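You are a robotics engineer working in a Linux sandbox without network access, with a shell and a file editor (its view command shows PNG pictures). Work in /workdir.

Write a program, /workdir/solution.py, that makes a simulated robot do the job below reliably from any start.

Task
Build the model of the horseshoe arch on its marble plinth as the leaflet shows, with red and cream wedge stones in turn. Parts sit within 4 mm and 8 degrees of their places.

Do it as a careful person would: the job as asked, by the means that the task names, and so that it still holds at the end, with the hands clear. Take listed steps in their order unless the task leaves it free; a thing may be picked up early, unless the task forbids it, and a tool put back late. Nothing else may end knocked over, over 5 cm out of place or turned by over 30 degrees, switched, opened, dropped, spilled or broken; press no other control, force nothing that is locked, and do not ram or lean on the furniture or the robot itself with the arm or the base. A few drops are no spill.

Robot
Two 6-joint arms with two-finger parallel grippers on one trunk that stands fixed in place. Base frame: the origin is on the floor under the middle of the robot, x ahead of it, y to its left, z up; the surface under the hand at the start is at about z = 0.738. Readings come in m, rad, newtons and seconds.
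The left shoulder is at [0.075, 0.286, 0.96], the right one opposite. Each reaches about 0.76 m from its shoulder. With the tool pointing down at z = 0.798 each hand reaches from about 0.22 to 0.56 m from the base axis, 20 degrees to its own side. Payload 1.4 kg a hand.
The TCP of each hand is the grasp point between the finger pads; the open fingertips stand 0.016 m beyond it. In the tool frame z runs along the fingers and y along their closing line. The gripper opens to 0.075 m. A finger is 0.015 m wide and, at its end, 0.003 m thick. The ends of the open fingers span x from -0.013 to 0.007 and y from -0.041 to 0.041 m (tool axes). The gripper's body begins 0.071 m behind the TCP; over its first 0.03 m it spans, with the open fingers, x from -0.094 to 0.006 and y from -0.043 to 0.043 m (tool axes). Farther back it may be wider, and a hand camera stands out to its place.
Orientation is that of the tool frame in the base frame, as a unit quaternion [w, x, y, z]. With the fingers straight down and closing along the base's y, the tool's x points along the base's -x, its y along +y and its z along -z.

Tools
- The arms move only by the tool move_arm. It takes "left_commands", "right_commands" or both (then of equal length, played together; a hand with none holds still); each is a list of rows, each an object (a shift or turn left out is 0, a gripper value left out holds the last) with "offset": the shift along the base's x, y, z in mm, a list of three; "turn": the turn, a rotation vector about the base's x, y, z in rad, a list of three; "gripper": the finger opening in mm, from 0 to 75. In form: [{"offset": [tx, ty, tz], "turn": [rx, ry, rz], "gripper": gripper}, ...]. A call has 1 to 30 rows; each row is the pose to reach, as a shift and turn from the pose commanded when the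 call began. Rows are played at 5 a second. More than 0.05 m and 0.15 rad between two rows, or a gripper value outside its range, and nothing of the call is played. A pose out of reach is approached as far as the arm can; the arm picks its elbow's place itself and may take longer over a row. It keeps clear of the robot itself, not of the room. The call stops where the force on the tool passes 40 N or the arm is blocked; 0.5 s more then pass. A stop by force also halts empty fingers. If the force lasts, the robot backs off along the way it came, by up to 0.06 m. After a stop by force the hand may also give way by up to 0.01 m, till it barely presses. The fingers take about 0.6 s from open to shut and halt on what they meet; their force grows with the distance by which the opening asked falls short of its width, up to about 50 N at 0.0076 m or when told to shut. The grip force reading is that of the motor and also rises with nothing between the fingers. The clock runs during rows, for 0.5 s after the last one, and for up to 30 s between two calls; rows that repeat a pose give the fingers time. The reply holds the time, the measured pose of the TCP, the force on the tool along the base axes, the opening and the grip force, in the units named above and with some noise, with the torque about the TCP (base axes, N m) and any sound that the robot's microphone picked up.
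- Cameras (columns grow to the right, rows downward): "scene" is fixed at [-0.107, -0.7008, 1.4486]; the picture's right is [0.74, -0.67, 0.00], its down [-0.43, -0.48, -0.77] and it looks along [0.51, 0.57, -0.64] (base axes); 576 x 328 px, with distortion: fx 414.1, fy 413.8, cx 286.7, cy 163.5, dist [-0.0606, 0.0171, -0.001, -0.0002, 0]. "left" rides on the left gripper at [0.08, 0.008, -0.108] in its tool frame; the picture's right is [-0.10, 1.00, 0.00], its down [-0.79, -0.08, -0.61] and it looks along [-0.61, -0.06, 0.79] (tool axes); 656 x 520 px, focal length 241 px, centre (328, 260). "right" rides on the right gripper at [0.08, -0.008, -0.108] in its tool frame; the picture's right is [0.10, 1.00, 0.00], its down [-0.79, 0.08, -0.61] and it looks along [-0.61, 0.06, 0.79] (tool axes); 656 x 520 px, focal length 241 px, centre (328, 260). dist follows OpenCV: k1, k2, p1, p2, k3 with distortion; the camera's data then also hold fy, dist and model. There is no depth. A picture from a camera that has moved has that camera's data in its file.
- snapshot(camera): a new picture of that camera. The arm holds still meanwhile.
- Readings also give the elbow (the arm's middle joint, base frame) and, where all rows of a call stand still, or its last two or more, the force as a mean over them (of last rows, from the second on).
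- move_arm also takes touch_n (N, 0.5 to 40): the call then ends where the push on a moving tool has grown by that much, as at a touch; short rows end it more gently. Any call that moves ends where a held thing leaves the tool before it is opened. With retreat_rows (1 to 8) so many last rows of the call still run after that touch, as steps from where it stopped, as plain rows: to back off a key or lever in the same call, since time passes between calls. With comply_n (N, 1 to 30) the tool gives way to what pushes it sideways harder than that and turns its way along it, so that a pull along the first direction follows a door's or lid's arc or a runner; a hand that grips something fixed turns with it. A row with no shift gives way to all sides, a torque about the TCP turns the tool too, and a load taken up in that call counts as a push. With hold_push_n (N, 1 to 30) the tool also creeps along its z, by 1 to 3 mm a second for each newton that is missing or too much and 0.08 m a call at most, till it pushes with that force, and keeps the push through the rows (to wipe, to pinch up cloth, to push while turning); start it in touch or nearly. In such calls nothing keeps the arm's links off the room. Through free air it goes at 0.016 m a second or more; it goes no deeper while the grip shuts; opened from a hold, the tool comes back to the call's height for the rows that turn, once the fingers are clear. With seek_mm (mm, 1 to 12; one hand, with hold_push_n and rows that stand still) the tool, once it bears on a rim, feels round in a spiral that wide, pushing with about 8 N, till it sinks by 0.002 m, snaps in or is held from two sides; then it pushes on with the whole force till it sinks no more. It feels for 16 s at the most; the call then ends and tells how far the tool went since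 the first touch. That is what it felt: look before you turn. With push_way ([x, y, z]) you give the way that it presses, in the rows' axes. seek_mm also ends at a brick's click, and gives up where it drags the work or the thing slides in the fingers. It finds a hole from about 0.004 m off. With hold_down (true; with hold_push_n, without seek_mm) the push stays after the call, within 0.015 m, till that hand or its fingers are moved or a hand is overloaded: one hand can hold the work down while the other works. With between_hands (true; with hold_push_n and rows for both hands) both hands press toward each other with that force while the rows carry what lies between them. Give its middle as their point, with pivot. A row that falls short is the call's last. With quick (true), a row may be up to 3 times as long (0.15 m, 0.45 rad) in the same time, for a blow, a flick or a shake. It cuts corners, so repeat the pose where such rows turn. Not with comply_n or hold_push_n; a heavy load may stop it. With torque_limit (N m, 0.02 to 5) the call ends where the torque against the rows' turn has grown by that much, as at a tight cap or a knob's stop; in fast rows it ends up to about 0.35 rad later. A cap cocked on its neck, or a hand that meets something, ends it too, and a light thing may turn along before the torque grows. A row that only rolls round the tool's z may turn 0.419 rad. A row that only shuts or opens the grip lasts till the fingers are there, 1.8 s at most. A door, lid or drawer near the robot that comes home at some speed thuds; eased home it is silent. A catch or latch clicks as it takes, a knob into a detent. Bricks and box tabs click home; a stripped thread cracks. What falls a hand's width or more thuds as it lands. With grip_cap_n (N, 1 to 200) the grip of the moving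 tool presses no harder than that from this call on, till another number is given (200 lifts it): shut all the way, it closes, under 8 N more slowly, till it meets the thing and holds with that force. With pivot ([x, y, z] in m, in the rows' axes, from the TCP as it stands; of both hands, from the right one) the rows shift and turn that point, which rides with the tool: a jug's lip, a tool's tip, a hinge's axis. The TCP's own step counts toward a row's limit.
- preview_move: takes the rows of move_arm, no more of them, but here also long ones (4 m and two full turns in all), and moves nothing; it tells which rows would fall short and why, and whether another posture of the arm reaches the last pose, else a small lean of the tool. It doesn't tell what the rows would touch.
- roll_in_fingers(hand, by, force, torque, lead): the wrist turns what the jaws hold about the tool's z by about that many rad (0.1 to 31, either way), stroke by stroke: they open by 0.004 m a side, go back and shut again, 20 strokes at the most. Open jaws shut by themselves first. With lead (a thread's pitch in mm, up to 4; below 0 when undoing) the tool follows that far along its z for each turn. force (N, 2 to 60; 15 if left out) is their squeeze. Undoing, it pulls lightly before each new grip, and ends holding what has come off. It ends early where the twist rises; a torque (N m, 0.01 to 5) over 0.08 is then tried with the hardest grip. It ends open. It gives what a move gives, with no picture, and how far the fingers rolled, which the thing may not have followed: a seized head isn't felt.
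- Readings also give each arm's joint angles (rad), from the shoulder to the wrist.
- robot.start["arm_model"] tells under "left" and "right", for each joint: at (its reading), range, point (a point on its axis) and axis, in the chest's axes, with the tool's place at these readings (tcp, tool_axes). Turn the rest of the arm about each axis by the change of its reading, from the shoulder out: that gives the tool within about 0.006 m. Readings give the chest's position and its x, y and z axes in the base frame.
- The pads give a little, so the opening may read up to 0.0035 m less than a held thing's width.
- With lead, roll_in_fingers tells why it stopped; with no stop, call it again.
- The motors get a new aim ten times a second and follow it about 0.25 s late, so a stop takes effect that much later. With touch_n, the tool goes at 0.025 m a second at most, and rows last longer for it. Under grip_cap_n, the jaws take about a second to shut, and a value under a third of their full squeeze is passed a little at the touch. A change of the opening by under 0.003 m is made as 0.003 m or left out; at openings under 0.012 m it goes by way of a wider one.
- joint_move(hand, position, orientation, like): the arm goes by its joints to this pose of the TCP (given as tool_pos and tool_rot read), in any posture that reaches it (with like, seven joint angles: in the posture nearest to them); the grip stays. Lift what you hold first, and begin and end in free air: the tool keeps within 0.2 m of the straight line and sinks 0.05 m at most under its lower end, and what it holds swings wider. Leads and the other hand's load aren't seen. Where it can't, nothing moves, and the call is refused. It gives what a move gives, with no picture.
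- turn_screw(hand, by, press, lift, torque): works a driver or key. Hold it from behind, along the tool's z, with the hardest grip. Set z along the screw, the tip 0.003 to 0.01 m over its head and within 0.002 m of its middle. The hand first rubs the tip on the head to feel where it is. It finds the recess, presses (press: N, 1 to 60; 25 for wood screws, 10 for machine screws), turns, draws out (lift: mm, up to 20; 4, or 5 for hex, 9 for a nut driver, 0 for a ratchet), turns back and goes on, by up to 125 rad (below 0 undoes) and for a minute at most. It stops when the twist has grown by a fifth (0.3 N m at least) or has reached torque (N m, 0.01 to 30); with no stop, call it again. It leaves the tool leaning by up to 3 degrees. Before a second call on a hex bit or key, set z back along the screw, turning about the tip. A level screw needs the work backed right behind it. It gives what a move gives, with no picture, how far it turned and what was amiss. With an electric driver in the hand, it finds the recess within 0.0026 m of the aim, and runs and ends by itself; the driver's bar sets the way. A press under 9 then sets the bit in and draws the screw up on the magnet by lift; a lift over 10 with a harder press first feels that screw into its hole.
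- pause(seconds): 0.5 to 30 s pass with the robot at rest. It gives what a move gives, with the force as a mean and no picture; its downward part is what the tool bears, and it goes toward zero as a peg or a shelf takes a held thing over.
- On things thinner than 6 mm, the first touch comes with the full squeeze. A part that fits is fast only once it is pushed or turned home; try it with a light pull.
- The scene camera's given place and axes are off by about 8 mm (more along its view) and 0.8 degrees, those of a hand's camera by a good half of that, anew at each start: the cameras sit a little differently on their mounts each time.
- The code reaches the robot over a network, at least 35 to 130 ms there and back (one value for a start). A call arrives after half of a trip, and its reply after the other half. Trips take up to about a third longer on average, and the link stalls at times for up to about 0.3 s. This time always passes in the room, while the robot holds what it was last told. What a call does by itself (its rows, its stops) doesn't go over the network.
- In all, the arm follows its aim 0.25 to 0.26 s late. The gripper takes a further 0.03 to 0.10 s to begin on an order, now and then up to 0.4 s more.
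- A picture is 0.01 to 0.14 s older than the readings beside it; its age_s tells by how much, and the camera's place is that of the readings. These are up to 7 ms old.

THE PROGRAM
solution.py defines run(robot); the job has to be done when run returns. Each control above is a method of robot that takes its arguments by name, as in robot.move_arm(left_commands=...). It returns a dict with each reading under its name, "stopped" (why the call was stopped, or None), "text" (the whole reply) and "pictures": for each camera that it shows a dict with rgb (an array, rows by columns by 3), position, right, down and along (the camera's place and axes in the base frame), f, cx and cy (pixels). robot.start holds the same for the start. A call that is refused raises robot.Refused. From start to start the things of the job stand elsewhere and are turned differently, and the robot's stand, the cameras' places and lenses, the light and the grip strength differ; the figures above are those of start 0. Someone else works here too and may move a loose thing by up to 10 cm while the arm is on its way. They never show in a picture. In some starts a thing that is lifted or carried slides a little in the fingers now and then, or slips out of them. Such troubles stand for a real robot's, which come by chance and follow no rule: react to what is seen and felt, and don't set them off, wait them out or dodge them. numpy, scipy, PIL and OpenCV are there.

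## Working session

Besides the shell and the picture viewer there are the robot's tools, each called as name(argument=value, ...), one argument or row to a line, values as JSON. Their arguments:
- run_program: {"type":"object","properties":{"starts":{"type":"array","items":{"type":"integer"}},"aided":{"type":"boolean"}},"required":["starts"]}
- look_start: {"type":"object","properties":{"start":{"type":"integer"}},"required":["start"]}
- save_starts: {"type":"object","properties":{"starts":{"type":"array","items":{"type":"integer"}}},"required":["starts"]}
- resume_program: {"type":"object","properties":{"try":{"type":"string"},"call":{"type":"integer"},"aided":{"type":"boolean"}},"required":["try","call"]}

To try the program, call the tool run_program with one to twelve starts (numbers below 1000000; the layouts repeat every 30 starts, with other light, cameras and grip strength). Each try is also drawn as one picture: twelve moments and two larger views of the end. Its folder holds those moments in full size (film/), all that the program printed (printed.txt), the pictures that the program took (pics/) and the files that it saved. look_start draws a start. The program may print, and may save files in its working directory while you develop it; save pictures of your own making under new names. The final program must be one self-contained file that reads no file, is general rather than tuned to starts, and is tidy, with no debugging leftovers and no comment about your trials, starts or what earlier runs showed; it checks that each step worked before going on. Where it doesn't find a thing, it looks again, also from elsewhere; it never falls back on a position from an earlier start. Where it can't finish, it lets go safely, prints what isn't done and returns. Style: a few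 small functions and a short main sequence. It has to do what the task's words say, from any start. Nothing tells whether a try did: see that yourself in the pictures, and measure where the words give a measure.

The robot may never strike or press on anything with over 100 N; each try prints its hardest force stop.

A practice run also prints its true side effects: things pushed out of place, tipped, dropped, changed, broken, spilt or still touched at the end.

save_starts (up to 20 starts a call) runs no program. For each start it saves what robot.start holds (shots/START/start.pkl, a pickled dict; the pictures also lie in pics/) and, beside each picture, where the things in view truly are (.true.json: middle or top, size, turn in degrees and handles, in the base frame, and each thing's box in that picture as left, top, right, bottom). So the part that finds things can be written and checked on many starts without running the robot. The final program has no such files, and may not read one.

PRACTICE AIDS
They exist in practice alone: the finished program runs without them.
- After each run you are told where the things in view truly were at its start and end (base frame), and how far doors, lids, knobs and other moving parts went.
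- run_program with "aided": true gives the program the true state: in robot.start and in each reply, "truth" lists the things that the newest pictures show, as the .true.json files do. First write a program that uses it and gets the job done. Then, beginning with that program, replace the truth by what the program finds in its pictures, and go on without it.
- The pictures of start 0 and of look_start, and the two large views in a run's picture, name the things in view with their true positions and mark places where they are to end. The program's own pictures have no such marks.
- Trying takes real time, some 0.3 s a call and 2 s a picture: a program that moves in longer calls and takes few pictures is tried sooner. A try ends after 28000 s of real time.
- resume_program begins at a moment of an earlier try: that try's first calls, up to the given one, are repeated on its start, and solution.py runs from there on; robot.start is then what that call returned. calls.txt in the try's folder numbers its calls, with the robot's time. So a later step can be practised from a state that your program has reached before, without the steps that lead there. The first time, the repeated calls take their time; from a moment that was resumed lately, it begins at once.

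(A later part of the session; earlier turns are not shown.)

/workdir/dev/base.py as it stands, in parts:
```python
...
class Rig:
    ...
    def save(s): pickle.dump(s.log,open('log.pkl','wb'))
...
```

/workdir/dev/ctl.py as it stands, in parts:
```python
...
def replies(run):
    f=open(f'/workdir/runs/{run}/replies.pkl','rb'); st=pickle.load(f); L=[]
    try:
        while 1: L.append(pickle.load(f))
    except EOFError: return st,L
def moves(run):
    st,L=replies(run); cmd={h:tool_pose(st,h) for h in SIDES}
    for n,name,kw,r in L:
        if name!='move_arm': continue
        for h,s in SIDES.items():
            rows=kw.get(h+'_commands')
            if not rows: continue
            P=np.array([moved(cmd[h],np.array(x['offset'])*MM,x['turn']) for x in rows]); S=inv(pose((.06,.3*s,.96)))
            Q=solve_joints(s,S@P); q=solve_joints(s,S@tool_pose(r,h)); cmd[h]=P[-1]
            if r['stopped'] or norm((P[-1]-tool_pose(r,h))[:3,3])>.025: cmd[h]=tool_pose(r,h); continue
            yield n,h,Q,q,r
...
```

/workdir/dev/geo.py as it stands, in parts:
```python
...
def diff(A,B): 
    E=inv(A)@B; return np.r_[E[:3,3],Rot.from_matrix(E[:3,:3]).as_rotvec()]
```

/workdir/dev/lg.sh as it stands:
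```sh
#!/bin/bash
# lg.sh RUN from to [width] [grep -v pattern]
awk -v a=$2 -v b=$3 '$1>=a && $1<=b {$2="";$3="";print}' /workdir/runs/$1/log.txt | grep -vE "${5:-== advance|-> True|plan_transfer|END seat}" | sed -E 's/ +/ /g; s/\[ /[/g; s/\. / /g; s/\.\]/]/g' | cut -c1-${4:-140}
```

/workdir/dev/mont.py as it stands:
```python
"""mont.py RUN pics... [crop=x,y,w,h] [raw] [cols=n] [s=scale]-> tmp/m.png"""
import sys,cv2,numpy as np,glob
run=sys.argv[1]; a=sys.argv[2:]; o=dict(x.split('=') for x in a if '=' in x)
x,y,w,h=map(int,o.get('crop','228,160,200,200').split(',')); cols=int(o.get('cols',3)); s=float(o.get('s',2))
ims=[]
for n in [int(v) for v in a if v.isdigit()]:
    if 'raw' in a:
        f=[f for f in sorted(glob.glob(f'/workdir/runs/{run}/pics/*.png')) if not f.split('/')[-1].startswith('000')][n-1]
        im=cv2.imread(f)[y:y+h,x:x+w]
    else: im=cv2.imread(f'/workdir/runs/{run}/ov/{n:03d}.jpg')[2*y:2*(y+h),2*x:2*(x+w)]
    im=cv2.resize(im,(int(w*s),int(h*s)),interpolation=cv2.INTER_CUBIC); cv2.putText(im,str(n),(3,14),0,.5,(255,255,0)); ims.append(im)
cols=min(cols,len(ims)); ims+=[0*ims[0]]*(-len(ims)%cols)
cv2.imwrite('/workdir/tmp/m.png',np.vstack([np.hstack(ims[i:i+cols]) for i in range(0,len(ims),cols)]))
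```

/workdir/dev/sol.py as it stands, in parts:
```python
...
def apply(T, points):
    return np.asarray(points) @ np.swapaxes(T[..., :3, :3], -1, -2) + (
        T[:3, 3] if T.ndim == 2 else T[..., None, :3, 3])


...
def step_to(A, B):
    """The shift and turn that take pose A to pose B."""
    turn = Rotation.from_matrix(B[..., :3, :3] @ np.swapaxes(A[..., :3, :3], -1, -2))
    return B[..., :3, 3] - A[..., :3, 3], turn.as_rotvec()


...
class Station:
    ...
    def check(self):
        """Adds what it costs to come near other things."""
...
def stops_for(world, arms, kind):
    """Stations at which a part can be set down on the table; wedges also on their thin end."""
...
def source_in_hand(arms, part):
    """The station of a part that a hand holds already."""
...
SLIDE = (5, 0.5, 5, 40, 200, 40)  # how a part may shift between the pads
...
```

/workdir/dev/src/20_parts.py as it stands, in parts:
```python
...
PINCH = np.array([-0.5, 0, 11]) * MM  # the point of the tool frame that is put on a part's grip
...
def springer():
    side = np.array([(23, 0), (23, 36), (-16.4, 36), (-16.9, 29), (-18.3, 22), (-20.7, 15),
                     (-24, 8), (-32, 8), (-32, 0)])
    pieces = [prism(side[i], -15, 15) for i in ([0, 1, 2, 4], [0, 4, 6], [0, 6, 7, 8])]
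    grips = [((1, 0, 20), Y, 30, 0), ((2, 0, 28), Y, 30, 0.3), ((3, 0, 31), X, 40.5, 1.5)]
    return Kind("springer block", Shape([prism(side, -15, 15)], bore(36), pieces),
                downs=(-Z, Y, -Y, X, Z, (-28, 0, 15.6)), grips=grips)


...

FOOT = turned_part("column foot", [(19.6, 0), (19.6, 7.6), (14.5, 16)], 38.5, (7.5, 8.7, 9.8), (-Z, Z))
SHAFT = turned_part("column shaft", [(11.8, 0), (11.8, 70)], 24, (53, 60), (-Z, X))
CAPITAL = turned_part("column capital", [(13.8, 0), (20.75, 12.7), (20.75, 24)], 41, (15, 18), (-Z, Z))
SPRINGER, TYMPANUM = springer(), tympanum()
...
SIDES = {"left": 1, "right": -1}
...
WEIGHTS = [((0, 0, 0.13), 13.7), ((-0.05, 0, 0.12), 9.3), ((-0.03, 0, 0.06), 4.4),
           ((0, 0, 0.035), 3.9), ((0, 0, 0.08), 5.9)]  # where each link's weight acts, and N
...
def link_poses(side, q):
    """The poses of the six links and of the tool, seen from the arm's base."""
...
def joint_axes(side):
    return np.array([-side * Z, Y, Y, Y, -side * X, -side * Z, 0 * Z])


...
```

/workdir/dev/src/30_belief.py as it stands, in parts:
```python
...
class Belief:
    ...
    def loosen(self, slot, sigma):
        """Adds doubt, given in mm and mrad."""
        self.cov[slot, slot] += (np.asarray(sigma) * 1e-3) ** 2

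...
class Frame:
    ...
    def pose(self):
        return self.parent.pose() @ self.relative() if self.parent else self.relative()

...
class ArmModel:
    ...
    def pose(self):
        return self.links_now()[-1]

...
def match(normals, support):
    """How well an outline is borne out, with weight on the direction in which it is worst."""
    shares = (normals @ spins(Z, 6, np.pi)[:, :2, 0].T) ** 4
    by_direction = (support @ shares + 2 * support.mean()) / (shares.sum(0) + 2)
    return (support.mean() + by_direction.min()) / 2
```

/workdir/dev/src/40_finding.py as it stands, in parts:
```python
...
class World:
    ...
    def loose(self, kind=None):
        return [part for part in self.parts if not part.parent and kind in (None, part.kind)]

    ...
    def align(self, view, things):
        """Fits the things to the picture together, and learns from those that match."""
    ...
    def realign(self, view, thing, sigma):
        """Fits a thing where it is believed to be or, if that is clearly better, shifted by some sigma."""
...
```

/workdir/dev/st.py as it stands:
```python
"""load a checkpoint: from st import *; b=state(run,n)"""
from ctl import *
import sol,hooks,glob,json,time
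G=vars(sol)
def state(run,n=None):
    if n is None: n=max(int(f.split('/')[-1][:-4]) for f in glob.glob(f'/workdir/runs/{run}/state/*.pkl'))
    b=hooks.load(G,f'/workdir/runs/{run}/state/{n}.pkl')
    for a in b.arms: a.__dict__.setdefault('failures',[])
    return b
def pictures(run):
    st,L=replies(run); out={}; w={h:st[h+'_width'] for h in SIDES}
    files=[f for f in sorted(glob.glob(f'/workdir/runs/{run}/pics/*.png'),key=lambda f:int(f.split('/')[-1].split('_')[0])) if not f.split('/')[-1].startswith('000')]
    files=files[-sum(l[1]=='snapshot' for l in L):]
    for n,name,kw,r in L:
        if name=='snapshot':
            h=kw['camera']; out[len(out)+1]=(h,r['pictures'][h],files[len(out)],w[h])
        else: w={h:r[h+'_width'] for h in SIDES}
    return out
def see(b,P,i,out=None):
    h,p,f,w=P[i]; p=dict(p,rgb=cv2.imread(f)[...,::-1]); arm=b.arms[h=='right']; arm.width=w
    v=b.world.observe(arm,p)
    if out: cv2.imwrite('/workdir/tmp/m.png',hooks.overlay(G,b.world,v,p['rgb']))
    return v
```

```bash
cd /workdir/dev; export OMP_NUM_THREADS=1; cat > res.py <<'E'
from ctl import *
import glob,re
def torques(side,q):
    links = link_poses(side, q); axes = np.einsum("ijk,ik->ij", links[:6, :3, :3], joint_axes(side)[:6]); t = np.zeros(6)
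    for i, (centre, weight) in enumerate(WEIGHTS, 2):
        t[:i] += (np.cross(apply(links[i - 1], centre) - links[:i, :3, 3], -weight * Z) * axes[:i]).sum(1)
    return t,(np.cross(apply(links[6],PINCH)-links[:6,:3,3],-Z)*axes).sum(1)
rows=[]
for k,run in enumerate(sorted(glob.glob('/workdir/runs/018_*'))):
    run=run.split('/')[-1]
    for n,h,Q,q,r in moves(run):
        if len(Q)>13 and abs(Q[-1,1]-Q[-2,1])<2e-3 and 18e-3<abs(Q[-13,1]-Q[-12,1])<30e-3 and (Q[-13,1]-Q[-12,1])*(Q[-12,1]-Q[-11,1])<0:
            t,u=torques(SIDES[h],q); rows.append(np.r_[k,SIDES[h],n,r[h+'_width']*1e3,r[h+'_gripper_force'],(q-Q[-1])*1e3,t,u,q])
A=np.array(rows); np.save('../tmp/res.npy',A)
w=A[:,3]; g=A[:,4]>8
for name,m in (('empty',~g),('shaft',g&(w<25)),('30',g&(w>29)&(w<31)),('tym',g&(w>36.5)&(w<37.15)),('foot',g&(w>37.15)&(w<39)),('cap',g&(w>40))):
    d=A[m,5:11]; u=A[m,17:23]
    print(name,m.sum(),'med',np.median(d,0),'mad',1.48*np.median(abs(d-np.median(d,0)),0),'lever',np.median(u,0)*1e3)
for k in range(10):
  for s in (1,-1):
    m=~g&(A[:,0]==k)&(A[:,1]==s); d=A[m,5:11]
    if m.sum()>10: print(k,s,m.sum(),'med',np.median(d,0),'mad',1.48*np.median(abs(d-np.median(d,0)),0))
E
python res.py
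```

```text
empty 256 med [ 0.4 -0.2  0.4  0.   0.6  0.3] mad [1.9 4.4 6.2 6.8 2.7 3.3] lever [  0.  432.5 249.   38.1  16.3   0.2]
shaft 34 med [ 0.1  4.2  1.5  5.3 -0.8 -0. ] mad [1.6 3.6 5.5 5.9 3.1 2.2] lever [  0.  442.1 306.   54.7   6.7  -0.7]
30 165 med [-0.4  5.2  3.4  2.   4.2 -0.1] mad [ 2.   5.3 10.9  7.5  3.6  4.2] lever [  0.  483.9 312.8  63.8  68.5   0. ]
tym 142 med [-0.2  7.7  7.7  7.  22.4  2.5] mad [ 3.1  8.7 14.   8.4  9.6  7.4] lever [  0.  459.7 315.9  65.4  95.7   0.1]
foot 42 med [ 0.6  1.1  4.1 -0.6  1.9  1.1] mad [1.3 2.8 4.3 4.5 6.  2.5] lever [  0.  438.7 267.1  26.   16.5   0.5]
cap 21 med [ 0.9  4.6 -0.7  5.6  1.3 -0.4] mad [0.9 3.2 7.6 5.2 3.4 2. ] lever [  0.  448.2 299.2  47.2   5.8  -0.8]
0 1 11 med [ 0.1 -1.2  0.5  3.4 -1.  -0.7] mad [1.2 2.4 7.1 4.6 2.5 3.1]
0 -1 13 med [ 0.6  0.3 -1.2  2.1  1.4  0.9] mad [1.3 2.3 2.8 3.  2.1 1.4]
1 -1 22 med [ 0.2  5.4  7.6 -9.3 -0.2  3.2] mad [ 2.7 12.6 11.8  9.6  4.3  5.7]
4 1 27 med [-0.9  8.3 -6.2 -1.2  0.8 -2.7] mad [5.7 4.8 3.7 7.5 2.8 7.5]
4 -1 21 med [ 0.6 -3.7  0.2  3.7  1.8 -2.6] mad [1.8 5.6 8.9 7.3 2.7 2.4]
5 1 17 med [-0.7  0.9 -1.3  1.3 -0.2 -1. ] mad [1.  2.6 4.1 3.9 1.7 1.6]
5 -1 17 med [1.  0.8 0.1 2.3 0.8 1.1] mad [1.2 3.4 5.6 4.7 2.4 2.5]
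6 1 21 med [-0.5 -0.1  1.9 -1.3 -0.3 -0.5] mad [1.1 4.3 3.4 4.1 2.1 3.1]
6 -1 11 med [ 0.2 -0.6  1.1 -0.   1.1 -0. ] mad [1.2 1.2 1.2 2.3 1.9 2.2]
7 1 14 med [-1.4 -0.1 -0.6  5.   0.2 -2.6] mad [0.7 2.  3.6 3.9 1.3 2.2]
7 -1 43 med [ 1.  -1.   3.8 -5.2  1.   2.3] mad [1.1 3.4 8.7 9.5 3.5 3.1]
```

```bash
cd /workdir/dev; export OMP_NUM_THREADS=1; cat > txt.py <<'E'
from ctl import *
import glob,re,collections
C=collections.defaultdict(list)
for run in sorted(glob.glob('/workdir/runs/01[58]_*')):
    run=run.split('/')[-1]; st,L=replies(run)
    for n,name,kw,r in L:
        if name=='move_arm':
            for l in r['text'].split('\n'):
                if not re.match(r'(left|right)_|time|chest',l): C[re.sub(r'[-\d.]+','#',l).replace('left','H').replace('right','H')[:260]].append(f'{run[-2:]}@{n}')
for k,v in C.items(): print(len(v),k,v[:14])
print(sorted(r.keys()), sorted(L[0][3].keys()))
E
python txt.py
```

```text
5434 H joints allow a turn about the tool's z of: [#, #] ['t0@1', 't0@2', 't0@4', 't0@6', 't0@8', 't0@10', 't0@11', 't0@13', 't0@15', 't0@17', 't0@19', 't0@21', 't0@22', 't0@23']
4 heard: thud ['61@65', '64@982', '68@335', '69@130']
3 stopped in row # (H hand): the held thing H the tool; the commanded pose is now the measured one ['61@65', '64@263', '69@130']
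379 stops so far: #, the hardest at # N ['61@595', '61@596', '61@597', '61@599', '61@601', '61@603', '61@604', '61@606', '61@608', '61@609', '61@611', '61@613', '61@615', '61@617']
3 stopped in row # (H hand): the force on the tool passed its limit at # N (the readings are from after the stop); the commanded pose is now the measured one ['61@595', '67@840', '68@734']
2 heard: thud, thud ['64@810', '68@734']
['pictures', 'stopped', 'taken', 'text', 'truth'] ['chest axes', 'chest position', 'left_elbow', 'left_force', 'left_gripper_force', 'left_joint angles', 'left_moment', 'left_tool_pos', 'left_tool_rot', 'left_width', 'pictures', "right joints allow a turn about the tool's z of", 'right_elbow', 'right_force', 'right_gripper_force', 'right_joint angles', 'right_moment', 'right_tool_pos', 'right_tool_rot', 'right_width', 'stopped', 'text', 'time', 'truth']
```

```bash
cd /workdir/dev; export OMP_NUM_THREADS=1; sed -i "s/if r\['stopped'\] or norm((P\[-1\]-tool_pose(r,h))\[:3,3\])>.025: /if r['stopped']: /" ctl.py; cat > res.py <<'E'
from ctl import *
import glob,re
def torques(side,q):
    links = link_poses(side, q); axes = np.einsum("ijk,ik->ij", links[:6, :3, :3], joint_axes(side)[:6]); t = np.zeros(6)
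    for i, (centre, weight) in enumerate(WEIGHTS, 2):
        t[:i] += (np.cross(apply(links[i - 1], centre) - links[:i, :3, 3], -weight * Z) * axes[:i]).sum(1)
    return t,(np.cross(apply(links[6],PINCH)-links[:6,:3,3],-Z)*axes).sum(1)
rows=[]
for k,run in enumerate(sorted(glob.glob('/workdir/runs/%s_*'%sys.argv[1]))):
    run=run.split('/')[-1]
    for n,h,Q,q,r in moves(run):
        a,b=link_poses(SIDES[h],np.array([Q[-1],q]))[:,-1]; sh,tu=step_to(a,b)
        if norm(sh)>.025: print(run,'first lag at',n,sh*1e3,np.degrees(Q[-1]),np.degrees(q)); break
        if len(Q)>13:
            d2=np.diff(Q[-13:,5],2); 
            if np.all(d2[1:]*d2[:-1]<0) and abs(d2[0])>.033:
                t,u=torques(SIDES[h],q); rows.append(np.r_[k,SIDES[h],n,r[h+'_width']*1e3,r[h+'_gripper_force'],(q-Q[-1])*1e3,t,u,q,sh*1e3,tu*1e3])
A=np.array(rows); np.save('../tmp/res.npy',A)
w=A[:,3]; g=A[:,4]>8; mad=lambda d:1.48*np.median(abs(d-np.median(d,0)),0)
for name,m in (('empty',~g),('shaft',g&(w<25)),('30',g&(w>29)&(w<31)),('tym',g&(w>36.5)&(w<37.15)),('foot',g&(w>37.15)&(w<39)),('cap',g&(w>40))):
    d=A[m,5:11]; u=A[m,17:23]
    print(name,m.sum(),'med',np.median(d,0),'mad',mad(d),'lever',np.median(u,0)*1e3,'\n    cart',np.median(A[m,29:],0),mad(A[m,29:]))
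E
python res.py 018
```

```text
018_start61 first lag at 457 [ -5.2  -8.4 -30.9] [56.7 69.7 45.4  1.3 86.3  0.2] [56.6 71.4 46.2  2.5 86.1  0.4]
018_start62 first lag at 48 [ 6.3 29.  -2.3] [ 20.7  44.1 117.2 -39.3 110.   12.6] [ 18.2  44.8 116.8 -39.3 112.8  13.8]
018_start64 first lag at 51 [24.5  5.5 17.9] [43.5 51.5 85.  -5.3 76.8 -9.9] [ 42.5  51.8  84.  -10.2  77.5  -9.5]
018_start66 first lag at 912 [-0.1  3.6 25. ] [ 14.9  42.7  58.4  66.7  26.8 -84.9] [ 13.8  40.9  57.5  67.4  24.  -83.9]
018_start67 first lag at 818 [ -0.3 -15.   20.4] [ 29.5  45.   46.   67.   50.9 -57. ] [ 30.   43.9  45.2  64.7  47.6 -56.5]
018_start68 first lag at 722 [ 3.1 -5.6 28.9] [  3.4  20.7 124.1 -49.3  17.2  -7.7] [  2.3  18.6 123.1 -53.5  15.6  -6.3]
018_start70 first lag at 70 [-0.9  0.1 44.9] [ 28.3  60.   57.9  59.3  95.3 -73.2] [ 29.4  55.9  56.1  64.2  98.8 -72. ]
empty 165 med [ 0.3 -0.2  0.5  0.9  0.5  0.7] mad [1.5 3.4 4.5 5.4 2.2 2.9] lever [  0.  428.9 243.3  36.2  17.5  -0. ] 
    cart [-0.1  0.2  0.1 -0.1  0.7 -0.5] [0.7 0.6 0.8 2.5 2.9 2.4]
shaft 27 med [ 0.5  4.4  1.2  5.3 -0.6  0.2] mad [1.5 3.5 5.8 4.5 3.6 2.1] lever [  0.  442.9 309.3  57.6   2.   -0.9] 
    cart [-1.6 -0.2 -3.3 -0.8 11.5  0.1] [0.7 1.  2.4 7.9 3.5 2.7]
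30 109 med [-0.3  5.3  2.7  3.4  4.7 -0. ] mad [1.7 3.9 6.8 5.6 3.1 2.8] lever [  0.  484.1 312.4  62.7  75.5  -0.6] 
    cart [-0.6 -0.3 -3.9 -4.1  8.9 -0.9] [0.6 1.8 1.6 9.6 2.9 3. ]
tym 72 med [ 0.1  8.  10.9  7.5 24.8  1.3] mad [1.9 4.7 6.8 7.7 3.2 3.6] lever [  0.  470.3 304.4  54.6 107.7  -1.9] 
    cart [ -1.    3.4 -10.2  31.   15.9   6.8] [1.3 0.5 1.7 3.6 5.  4.8]
foot 25 med [ 0.6  1.8  3.1 -0.1  1.7  1. ] mad [0.8 1.7 4.9 6.9 5.  2.4] lever [  0.  439.2 272.3  22.8  13.2   0.5] 
    cart [-0.9 -0.2 -2.8  0.9  6.3 -0.2] [0.6 0.7 1.3 6.  3.3 1.9]
cap 18 med [1.  4.8 0.5 4.6 1.6 0.5] mad [1.  3.1 6.  4.1 3.9 2. ] lever [  0.  447.  298.8  46.7   6.6  -0.8] 
    cart [-1.3 -0.1 -2.9 -1.   8.2  0.2] [0.4 0.9 2.4 7.2 2.7 1.6]
```

```bash
cd /workdir/dev; export OMP_NUM_THREADS=1; python ts.py 018_start66 290 550; python ts.py 018_start68 290 630;  python ts.py 018_start64 470 705; python ts.py 018_start67 466 746; for s in 66 68 64 67; do echo $s; grep -E " arch " ../runs/018_start$s/log.txt | python -c "
import sys,re
import numpy as np
for l in sys.stdin:
    o=[m[0] for m in re.findall(r'(s\d+\[([^\]]*)\](\d+)m\d+)',l) if np.linalg.norm([float(x) for x in m[1].split(',') if x])>2.9 or int(m[2])>=6]
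    if o: print(l.split()[0],*o)
" | head -4; done
```

```text
@303 s10(-9,-1,2)t2y6 @305 s10(-9,-1,4)t1y6 @307 s10(0,-1,1)t1y5 @311 s10(0,-1,0)y1 @326 s9(11,1,5)y-3 @328 s9(1,1,2)y-2 @336 s9(11,-2,2)y-2 @338 s9(11,0,4)y-1 @340 s9(1,0,2) @344 s9(1,0,0) @380 s11(9,1,6)y-1 @382 s11(9,-1,6)y-1 @384 s11(1,0,2)t1y-1 @388 s11(1,-1,-1) @444 s13(3,-1,7) @446 s13(5,-1,9) @448 s13(1,-1,1) @469 s15(1,0,8)t1 @473 s13(0,-2,0) s15(0,-2,3) @477 s15(1,-1,0) @493 s16(0,-1,5)t1 @495 s16(0,-1,7)t1 @497 s16(1,-1,1) @532 s17(1,-1,7)y-1 @534 s17(2,-3,9) @536 s16(0,-1,-1) s17(-1,0,5) @538 s10(-2,-1,0) @542 s17(0,0,-1)y1 
@312 s10(-7,-1,1)t1 @314 s10(-7,1,2)y-4 @316 s10(-6,0,0)y-1 @318 s10(-1,0,1)y-1 @320 s10(2,0,1)y-2 @324 s7(0,2,0)y1 s10(-3,12,1)t4y17 @326 s10(-3,9,0)y-32 @342 s7(0,1,0)y4 @351 s9(3,0,0)y-1 @373 s10(-10,0,4)y-1 @375 s10(-1,1,1)t1y-3 @377 s10(-1,1,1)t1y-1 @381 s10(-1,4,0)y-8 @383 s10(-3,6,0)y-12 @395 s10(-8,-6,11)t2y8 @399 s10(-7,2,7)t2y3 @401 s10(-7,0,4)t1y2 @403 s10(-8,1,2)t1y2 @405 s10(-1,1,1)t1y1 @409 s10(-1,1,0)y-2 @423 s11(10,-1,7)y-2 @427 s11(2,-1,1)y-2 @431 s11(1,-1,-1)y-1 @470 s14(-3,0,7) @472 s14(-2,1,8)y-1 @474 s14(2,1,1)y-1 @478 s14(1,1,-1)y-1 @507 s13(5,0,8)y-2 @511 s13(1,0,1)y-2 @515 s13(1,-1,-1)y-1 @530 s16(2,0,6)t2y-1 @532 s16(2,0,11)t1y-1 @534 s16(1,1,0)t1y-1 @556 s15(-1,1,2)t1 @558 s15(1,-1,11)t1 @560 s15(1,0,0)t1 @595 s12(1,1,-1)y-1 
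@472 s8(0,-1,12)y1 @478 s8(0,-1,14)y1 @482 s8(0,0,12)y1 @490 s8(1,0,1)y1 @534 s10(-8,1,5)y3 @536 s10(-9,-1,3)y3 @538 s10(2,-1,1)y3 @542 s10(1,-1,1) @559 s11(10,0,5) @561 s11(10,1,8)y1 @563 s11(2,1,2)y1 @567 s11(1,1,-1) @588 s7(0,0,0)y-2 @608 s13(3,1,9)y1 @612 s13(1,2,0) @645 s14(-3,-1,7)t-2y1 @649 s14(1,-1,1)t-2y1 @671 s15(0,1,11)y1 @673 s15(0,1,8) @675 s15(0,1,1) 
@510 s10(-10,-1,6)y2 @512 s10(-9,-4,3)y5 @514 s7(-1,-1,0)y-3 s10(-1,-2,1)y3 @518 s10(-1,-2,0) @533 s11(9,-1,5)y-1 @537 s11(0,0,-1)y1 @591 s13(3,-1,6)t1 @593 s13(4,-1,8) @595 s13(-1,0,1) @628 s14(-3,-1,4)t6y1 @632 s14(0,0,1)t5y1 @638 s14(-4,-1,7)t5y1 @640 s14(-4,-1,4)t5y1 @642 s14(0,-1,1)t5 @648 s14(-2,0,7)t5y1 @650 s14(-4,1,6)t5y1 @652 s14(0,0,1)t5y1 @656 s14(1,-1,2)t5y1 @658 s14(-3,-1,6)t5y1 @660 s14(-4,-2,6)t5y1 @662 s14(2,-2,3)t5y1 @664 s14(1,-2,1)t5y1 @668 s14(-3,1,10)t5y1 @670 s14(-4,2,7)t4y1 @674 s10(-3,-2,0)y1 s14(-2,-3,11)t5y1 @676 s14(-2,-3,9)t6y1 @678 s14(1,-2,2)t5y1 @682 s14(0,-2,-1)y1 @695 s10(-1,-2,0)y1 @708 s15(0,-1,9)t1y1 @714 s13(1,0,-1)y1 s15(2,0,7)t5y1 @716 s15(0,0,9)t4y1 @718 s15(0,1,0)t2y1 
66
544 s12[1.,-5.4,1.6]4m88 s17[0.6,-9.9,-0.5]1m74
765 s10[-8.3,-2.4,0.8]9m87 s12[-5.6,-3.8,0.1]5m86 s14[-1.9,-1.6,-2.9]1m86
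776 s14[-0.8,-0.8,-1.1]6m93
68
328 s10[-0.1,-0.5,3.1]19m58
383 s10[-2.8,4.6,0.5]9m78
566 s9[2.9,-1.2,1.,]0m88 s10[-0.9,-2.8,1.3]1m84 s13[1.7,-5.5,0.5]9m94
577 s10[-0.6,-3.,,1.4]2m84 s13[1.4,-5.1,0.7]8m83
64
413 s6[0.7,-1.3,0.,]17m64
681 s13[0.3,-2.9,0.4]8m89
67
684 s10[-2.9,-2.3,0.7]2m67
724 s13[1.5,1.,-1.4]7m95
```

```bash
cd /workdir/dev; export OMP_NUM_THREADS=1; X="== advance|-> True|plan_transfer|END seat|look_at|find_plinth| -> |advance_to"; ./lg.sh 018_start68 308 328 150 "$X"; echo;  ./lg.sh 018_start67 624 636 150 "$X"; python mont.py 018_start68 126 128 130 131 crop=178,110,300,250 s=1.2 cols=4; cp ../tmp/m.png ../tmp/a.png;  python mont.py 018_start67 $(./lg.sh 018_start67 624 634 | grep -oE "pic[0-9]+" | cut -c4- | tail -4) crop=178,110,300,250 s=1.2 cols=4; python -c "
import cv2,numpy as np
cv2.imwrite('/workdir/tmp/m.png',np.vstack([cv2.imread('/workdir/tmp/a.png'),cv2.imread('/workdir/tmp/m.png')]))"
```

```text
308 pic126 l off [-1.6 0.2 -4.7] [-5 5 -2] w29.4 n18 mar 0.42/0.1 red 0.94/0.6 red 0.87/1.0 load [-0.1 0.2 0.1 -2.1 -6.8 -4.1]
308 place St(red [512 17 918]) 600 left tilt 39 grip [4.5 0.2 4.1] w29 cost 5.1 q [15 61 39 77 50 91]
310 pic127 l off [4.9 -2.6 -1.7] [-8 -45 -5] w29.4 n18 mar 0.57/0.2 red 0.90/0.6 tym 0.47/0.8 load [0 0.2 -0 -3.1 -6.2 -5 ]
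312 pic128 l off [-0.9 -0.7 -3.2] [-1 1 -4] w29.4 n18 mar 0.60/0.2 red 0.93/0.6 tym 0.32/0.7 LOW tympanum[492 -54] load [0.1 0.1 -0.1 -4.3 -6.4 -6.8]
314 pic129 l off [1.5 -1.8 -1.6] [-4 -7 -2] w29.4 n18 mar 0.62/0.2 red 0.93/0.6 tym 0.43/0.7 load [0.1 0.1 -0.1 -5.6 -7 -8.2]
316 pic130 l off [1.7 7.3 0.5] [10 -2 7] w29.4 n18 mar 0.68/0.2 red 0.94/0.6 tym 0.35/0.7 LOW tympanum[492 -54] load [0.1 0.1 -0.2 -5.9 -7.6 -9.1]
318 pic131 l off [1.5 3 0.8] [6 -1 4] w29.4 n18 mar 0.73/0.2 red 0.90/0.6 tym 0.39/0.7 LOW tympanum[492 -54] load [0 0.1 -0.1 -6.2 -8.6 -9.8]
320 pic132 l off [0.9 1.7 1.1] [6 -4 1] w29.4 n18 mar 0.70/0.2 red 0.82/0.6 tym 0.55/0.8 load [0.5 0.1 -1.3 -5.2 -33.5 -9.7]
324 pic133 l off [20.2 -4.3 -7.1] [-27 -115 -4] w41.7 n18 mar 0.54/0.3 red 0.17/0.8 spr 0.29/0.3 LOW red[512 16] tympanum[492 -54]
324 inspect [tympanum[492 -54] red[474 -126] red[512 16]] [left]
326 pic134 l off [2.5 1.5 4.4] [-9 -2 6] w41.4 n18 mar 0.94/0.2 tym 1.10/1.0 red 0.89/0.6 LOW red[512 16]
328 pic135 l off [1.3 0.9 4.9] [-14 -0 -3] w41.4 n18 mar 0.80/0.3 tym 1.13/1.0 red 0.56/0.7
328 arch s8[1.,-1.4,1.,]1m113 s9[2.5,-0.3,0.6]1m87 s10[-0.1,-0.5,3.1]19m58
328 pick St(red [511 17 921]) 640 right tilt 41 grip [0 -0 4] w30 cost 2.1 q [33 37 72 30 76 -21]

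624 pic260 r off [-1.3 -1.9 -1.5] [-1 5 -1] w29.5 n18 mar 0.54/0.3 red 0.76/0.8 cre 0.82/1.0 load [0.9 0.1 -0.4 -2.6 -2.3 7.3]
624 place St(red [481 74 962]) 1201 right tilt 56 grip [1.1 0.1 10 ] w30 cost 3.6 q [31 40 66 35 48 -35]
626 pic261 r off [0.7 -3.5 -2.5] [-6 10 -2] w29.5 n18 red 0.78/0.8 tym 0.42/0.1 load [-0.4 0.1 -2.1 -2.9 -85.3 11.8]
628 pic262 r off [0.4 -1.2 -5.9] [-9 5 -3] w29.5 n18 red 0.94/0.7 load [-0.4 0.1 -2.1 -2.9 -85.3 11.8]
630 pic263 r off [-0.2 -0.1 -5 ] [-8 4 -1] w29.5 n18 red 0.89/0.6 load [-0.4 0.1 -2.1 -2.9 -85.3 11.8]
632 pic264 r off [1.1 1.1 1 ] [7 -3 -1] w29.5 n18 tym 0.14/0.1 red 0.81/0.9 load [-0.4 0.1 -2.1 -2.9 -85.3 11.8]
634 pic265 r off [0.9 1.6 1.8] [9 -6 1] w29.5 n18 tym 0.13/0.1 red 0.83/0.9 LOW cream[470 -37] load [-0.4 0.1 -2.1 -2.9 -85.3 11.8]
636 pic266 r off [1 1.9 2.8] [8 -5 5] w29.5 n18 tym 0.33/0.1 red 0.87/0.9 load [-0.4 0.1 -2.1 -2.9 -85.3 11.8]
```

View /workdir/tmp/m.png

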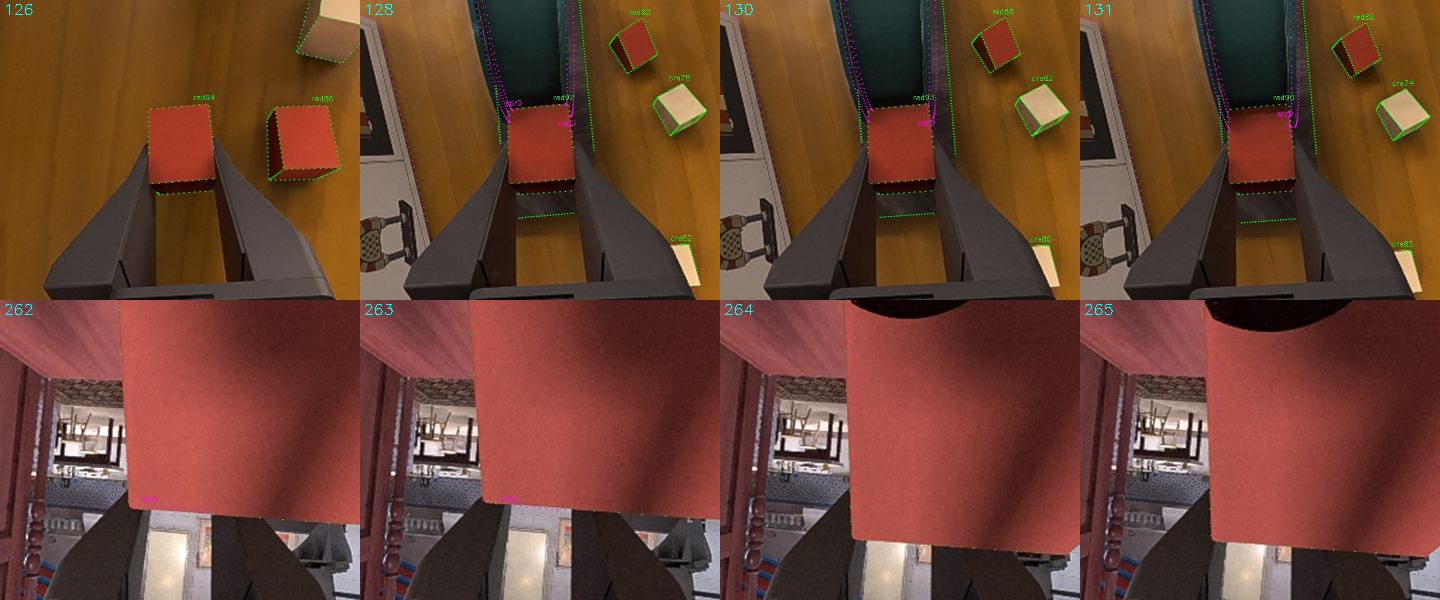

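```bash
cd /workdir/dev; export OMP_NUM_THREADS=1; X="== advance|-> True|plan_transfer|END seat|look_at|find_plinth| -> |advance_to|PRINT"; ./lg.sh 018_start70 98 135 130 "$X" | grep -v "load \["; cat > t63.py <<'E'
from st import *
b=state('018_start63',142); w=b.world; p=b.arms[1].load
s=sol.source_in_hand(b.arms,p); print(np.isfinite(s.costs).sum(), s.kind.widths[-1], apply(s.kind.grasps[-1],PINCH)*1e3)
S=sol.stops_for(w,b.arms,s.kind); print(len(S),[round(float(x.costs[1,-1].min()),1) for x in S],[round(float(x.check().costs[1,-1].min()),1) for x in S])
for run,n in (('018_start69',136),('018_start61',71),('018_start64',267)):
    st,L=replies(run)
    for m,name,kw,r in L:
        if name=='snapshot' and n-2<=m<=n:
            T=r['truth']; T=T['things'] if isinstance(T,dict) else T
            print(run,m,[(t['name'][:10],t['centre'],t['tilt']) for t in T if t['name'][:10] in ('column cap','column foo','springer b') and t['centre'][1]<0 and t['centre'][2]<.77])
E
python t63.py; python mont.py 018_start70 $(./lg.sh 018_start70 103 135 | grep -oE "pic[0-9]+" | cut -c4- | sed -n '1p;$p') $(./lg.sh 018_start70 125 131 | grep -oE "pic[0-9]+" | cut -c4- | head -2) crop=238,110,180,180 s=2 cols=4
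```

```text
100 pic34 r off [-0.9 2.2 -1.4] [-3 6 2] w29.9 n18 mar 0.69/0.8 sha 0.80/0.9 red 0.79/0.6
100 fetch_shut_in
100 pick St(foot [741 341 738]) 52 left tilt 48 grip [0 0 7.5] w38 cost 2.6 q [-1 80 37 13 101 12]
103 pic35 l off [0.8 -1.4 -4.6] [10 3 7] w52.8 n18 foo 0.30/1.0 LOW foot[741 341]
103 forget foot[741 341]
103 !! SETBACK the column foot does not show where it was
105 pic36 l off [-0.4 -5 -7.8] [10 10 6] w52.8 n18 tym 0.88/1.0 red 0.81/0.2
107 forget foot[741 341]
107 pic37 l off [-0 0.6 -4.3] [9 4 4] w52.8 n18 red 0.82/1.0 tym 0.52/1.0
109 forget foot[750 347]
109 pic38 l off [-1.5 -5 -4.2] [14 12 -1] w52.8 n18 tym 0.96/1.0 red 0.22/0.7 LOW red[571 261]
111 pic39 l off [1.7 2.4 -5.8] [8 8 9] w52.8 n18 mar 0.83/0.3 red 0.76/0.7 tym 0.93/1.0
111 pick St(foot [519 -237 738]) 171 left tilt 54 grip [0 -0 9.8] w38 cost 3.3 q [51 79 41 2 90 3]
113 pic40 l off [-6.2 -4.9 3.3] [-4 5 1] w52.8 n18 foo 0.74/1.0 cre 0.70/0.8
116 pic41 l off [-1.5 -2.8 -1.6] [1 -1 8] w52.8 n18 foo 0.56/1.0 cre 0.66/1.0 LOW red[488 -131]
118 pic42 l off [-1.7 -2.2 -1.6] [-1 5 2] w52.8 n18 foo 0.57/1.0 cre 0.64/1.0
121 place St(foot [477 120 760]) 180 left tilt 54 grip [0.1 -0 8.8] w38 cost 3.4 q [17 32 132 -39 70 -13]
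135 pic49 l off [0.6 -0.2 -4.4] [3 -1 2] w49.7 n18 mar 0.84/0.6 sha 0.90/1.0 red 0.81/0.8
135 inspect [foot[477 120]] [left]
135 forget foot[477 120]
135 !! SETBACK the column foot is not on its seat
24 0.0375 [ 0.3 -0.5  7.3]
11 [3.3, inf, inf, inf, inf, inf, 3.1, inf, inf, 3.1, 3.1] [inf, inf, inf, inf, inf, inf, inf, inf, inf, inf, inf]
018_start69 134 []
018_start69 136 []
018_start61 69 [('column foo', [0.441, -0.093, 0.762], 0), ('column cap', [0.514, -0.343, 0.744], 0), ('springer b', [0.372, -0.453, 0.75], 0)]
018_start64 265 [('springer b', [0.538, -0.424, 0.766], 0)]
018_start64 267 [('springer b', [0.538, -0.424, 0.766], 0)]
```

View /workdir/tmp/m.png

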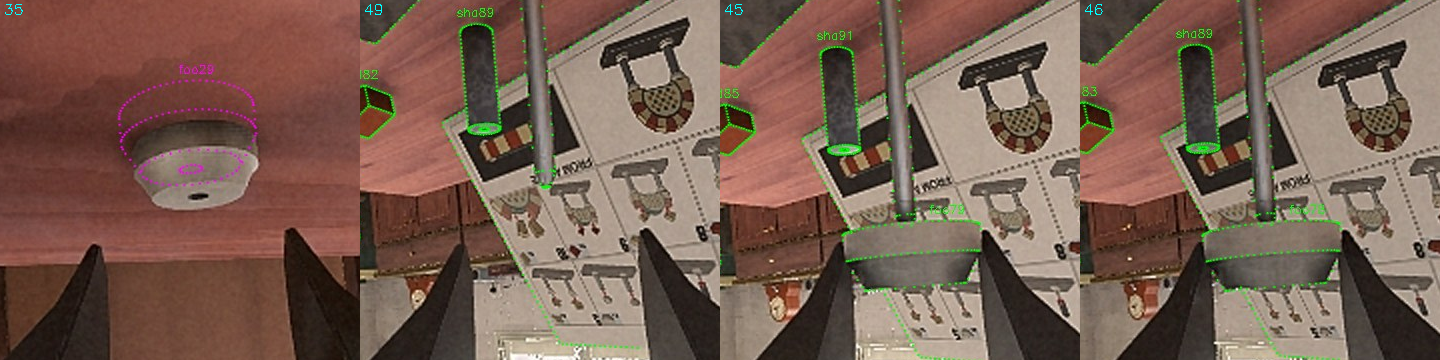

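```bash
cd /workdir/dev; export OMP_NUM_THREADS=1; cat > t69.py <<'E'
from st import *
b=state('018_start69',157); w=b.world
for p in w.loose(sol.CAPITAL): print(p.pose().round(3))
st,L=replies('018_start69')
for m,name,kw,r in L:
    if m in (132,134,136): print(m,[(t['name'][:10],t['centre'],t['tilt']) for t in (r['truth']['things'] if isinstance(r['truth'],dict) else r['truth']) if 'cap' in t['name']])
E
python t69.py; python mont.py 018_start69 54 55 crop=100,0,456,340 s=1.5 cols=2; for r in ../runs/01[58]_*; do grep "load \[" $r/log.txt | python -c "
import sys,re
import numpy as np
last=None;o=[]
for l in sys.stdin:
    n=int(l.split()[0]); v=np.array(l.split('load [')[1].strip(' ]\n').split(),float)
    if last is None or n-last[0]>5: last=(n,0*v)
    d=v-last[1]
    if np.hypot(d[0],d[2])>1.8 or abs(d[4])>45: o.append(f'@{n}({d[0]:.1f},{d[2]:.1f},{d[4]:.0f})')
    last=(n,v)
print('$r'[-11:],*o[:9])"; done
```

```text
[[-1.  -0.   0.   0.5]
 [-0.   1.   0.  -0.2]
 [-0.   0.  -1.   0.8]
 [ 0.   0.   0.   1. ]]
132 []
134 []
136 []
/015_start0 @253(5.2,3.5,243) @311(2.0,1.2,118) @357(1.8,0.8,169) @440(1.7,0.8,-16) @512(-0.9,-1.0,61) @518(-4.9,-3.8,-76) @540(2.4,1.1,98) @556(-2.7,-0.7,-121) @563(0.4,-1.2,86)
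015_start12 @93(-1.0,1.7,-6) @476(-0.7,1.4,-79) @555(-0.5,-1.8,-78) @576(2.3,3.6,24)
/015_start9
018_start60 @314(0.6,-2.3,-98) @467(-0.9,0.6,-66)
018_start61 @64(-1.4,2.9,14) @140(0.5,2.9,-31) @291(-0.2,0.1,67) @293(0.0,-1.5,123) @297(1.1,-0.5,164) @415(1.0,-2.1,-75) @417(-1.0,2.2,74) @577(5.2,2.8,18) @618(2.3,-1.6,79)
018_start62
018_start63
018_start64 @168(1.6,1.8,-0) @422(1.4,2.1,5) @450(5.3,3.7,12) @513(1.1,0.2,57) @626(4.9,14.5,2) @628(1.1,1.9,57) @782(-0.3,0.6,53) @914(-4.4,-0.3,290) @979(-3.1,-7.4,68)
018_start66 @126(1.8,1.5,2) @328(0.0,2.6,123) @332(0.1,-2.8,-123) @440(-3.0,-2.9,5) @727(0.5,-0.1,-129) @877(-3.5,2.1,9) @885(1.1,1.3,-102) @889(-0.7,-1.8,97) @903(0.9,3.6,-170)
018_start67 @207(2.2,0.7,9) @403(2.1,1.4,-1) @552(-1.2,-2.5,-115) @586(1.3,2.8,-18) @626(-1.3,-1.7,-83) @708(-1.3,0.4,-76) @712(1.8,-1.8,9) @735(0.6,2.4,122) @737(1.0,-1.2,-104)
018_start68 @201(1.0,1.6,-6) @395(-8.1,-3.9,-192) @397(8.1,4.1,186) @465(0.4,2.2,11) @736(-11.3,-11.6,-150) @905(1.8,0.4,10) @907(0.6,-2.2,-29) @952(1.3,1.6,-6)
018_start69 @39(-0.5,2.2,19)
018_start70 @187(-2.6,3.5,-13)
```

View /workdir/tmp/m.png

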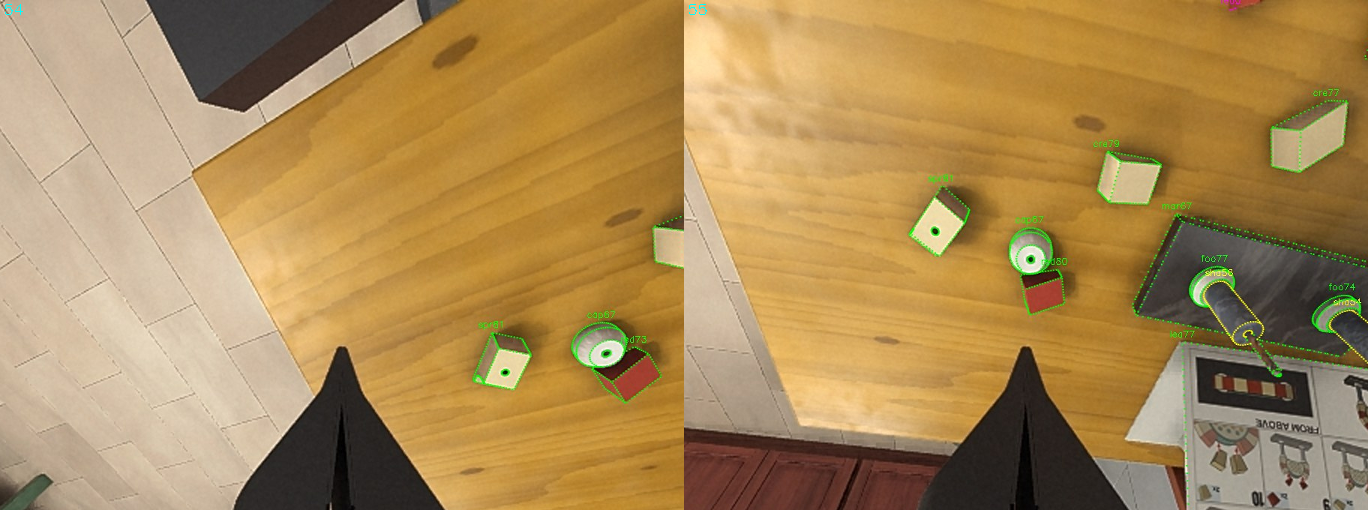

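```bash
cd /workdir/dev; export OMP_NUM_THREADS=1; cat >> st.py <<'E'
def calls(run):
    """call number of each picture"""
    return {i+1:l[0] for i,l in enumerate(l for l in replies(run)[1] if l[1]=='snapshot')}
def checkpoints(run): return sorted(int(f.split('/')[-1][:-4]) for f in glob.glob(f'/workdir/runs/{run}/state/*.pkl'))
E
cat > tl.py <<'E'
from st import *
for run,n in [(60,467),(67,552),(67,626),(67,708),(66,727),(68,395),(61,140),(64,168),(66,126),(66,440),(67,586),(68,465),(64,626)]:
    run=f'018_start{run}'; c=max(k for k in checkpoints(run) if k<n); b=state(run,c); P=pictures(run); C=calls(run); w=b.world
    arm=[a for a in b.arms if a.load]
    if not arm: print(run,n,'at pick'); continue
    p=arm[0].load
    for i in [i for i in C if c<C[i]<=n]:
        v=see(b,P,i); w.belief.loosen(p.slot,(0.15, 0.03, 0.15, 1, 4, 1))
        if C[i]<n: w.realign(v,p,SLIDE)
    before=(w.belief.mean,w.belief.cov); o=[]
    for s in (0,(3,.2,3,2,10,2),.3*np.array(SLIDE),SLIDE):
        w.belief.mean,w.belief.cov=(a.copy() for a in before)
        w.belief.loosen(p.slot,s); w.align(v,[p]); d=(w.belief.mean-before[0])[p.slot]*1e3; o.append(f'{p.match:.2f}({d[0]:.1f},{d[2]:.1f},{d[4]:.0f})')
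    print(run,n,i,*o)
E
python tl.py
```

```text
018_start60 467 188 0.65(0.2,-0.0,0) 0.71(0.7,-0.6,-5) 0.73(-0.9,0.6,-65) 0.72(-1.1,1.0,-61)
018_start67 552 at pick
018_start67 626 261 0.71(-0.1,0.0,3) 0.71(-0.2,0.1,2) 0.78(-1.3,-1.7,-83) 0.71(-0.1,0.1,3)
018_start67 708 298 0.40(0.0,0.0,0) 0.64(-2.3,2.2,-26) 0.64(-1.3,0.3,-76) 0.52(-0.8,2.1,84)
018_start66 727 at pickTraceback (most recent call last):
  File "/workdir/dev/tl.py", line 13, in <module>
    w.belief.loosen(p.slot,s); w.align(v,[p]); d=(w.belief.mean-before[0])[p.slot]*1e3; o.append(f'{p.match:.2f}({d[0]:.1f},{d[2]:.1f},{d[4]:.0f})')
                                                                                                   ^^^^^^^^^^^^^
TypeError: unsupported format string passed to NoneType.__format__
```

```bash
cd /workdir/dev; export OMP_NUM_THREADS=1; sed -i 's/{p.match:.2f}/{p.match or 0:.2f}/' tl.py; python tl.py | tail -8; python mont.py 018_start67 260 261 297 298 crop=283,175,90,90 s=3.8 cols=4
```

```text
018_start68 395 159 0.00(0.0,0.0,0) 0.00(0.0,0.0,0) 0.00(0.0,0.0,0) 0.00(0.0,0.0,0)
018_start61 140 57 0.48(0.0,-0.0,3) 0.87(0.2,3.5,-24) 0.89(0.6,2.8,-32) 0.89(0.4,3.1,-29)
018_start64 168 62 0.39(0.0,0.0,0) 0.81(1.5,2.0,1) 0.82(1.6,1.8,-1) 0.82(1.5,2.0,0)
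018_start66 126 at pick
018_start66 440 at pick
018_start67 586 at pick
018_start68 465 at pick
018_start64 626 at pick
```

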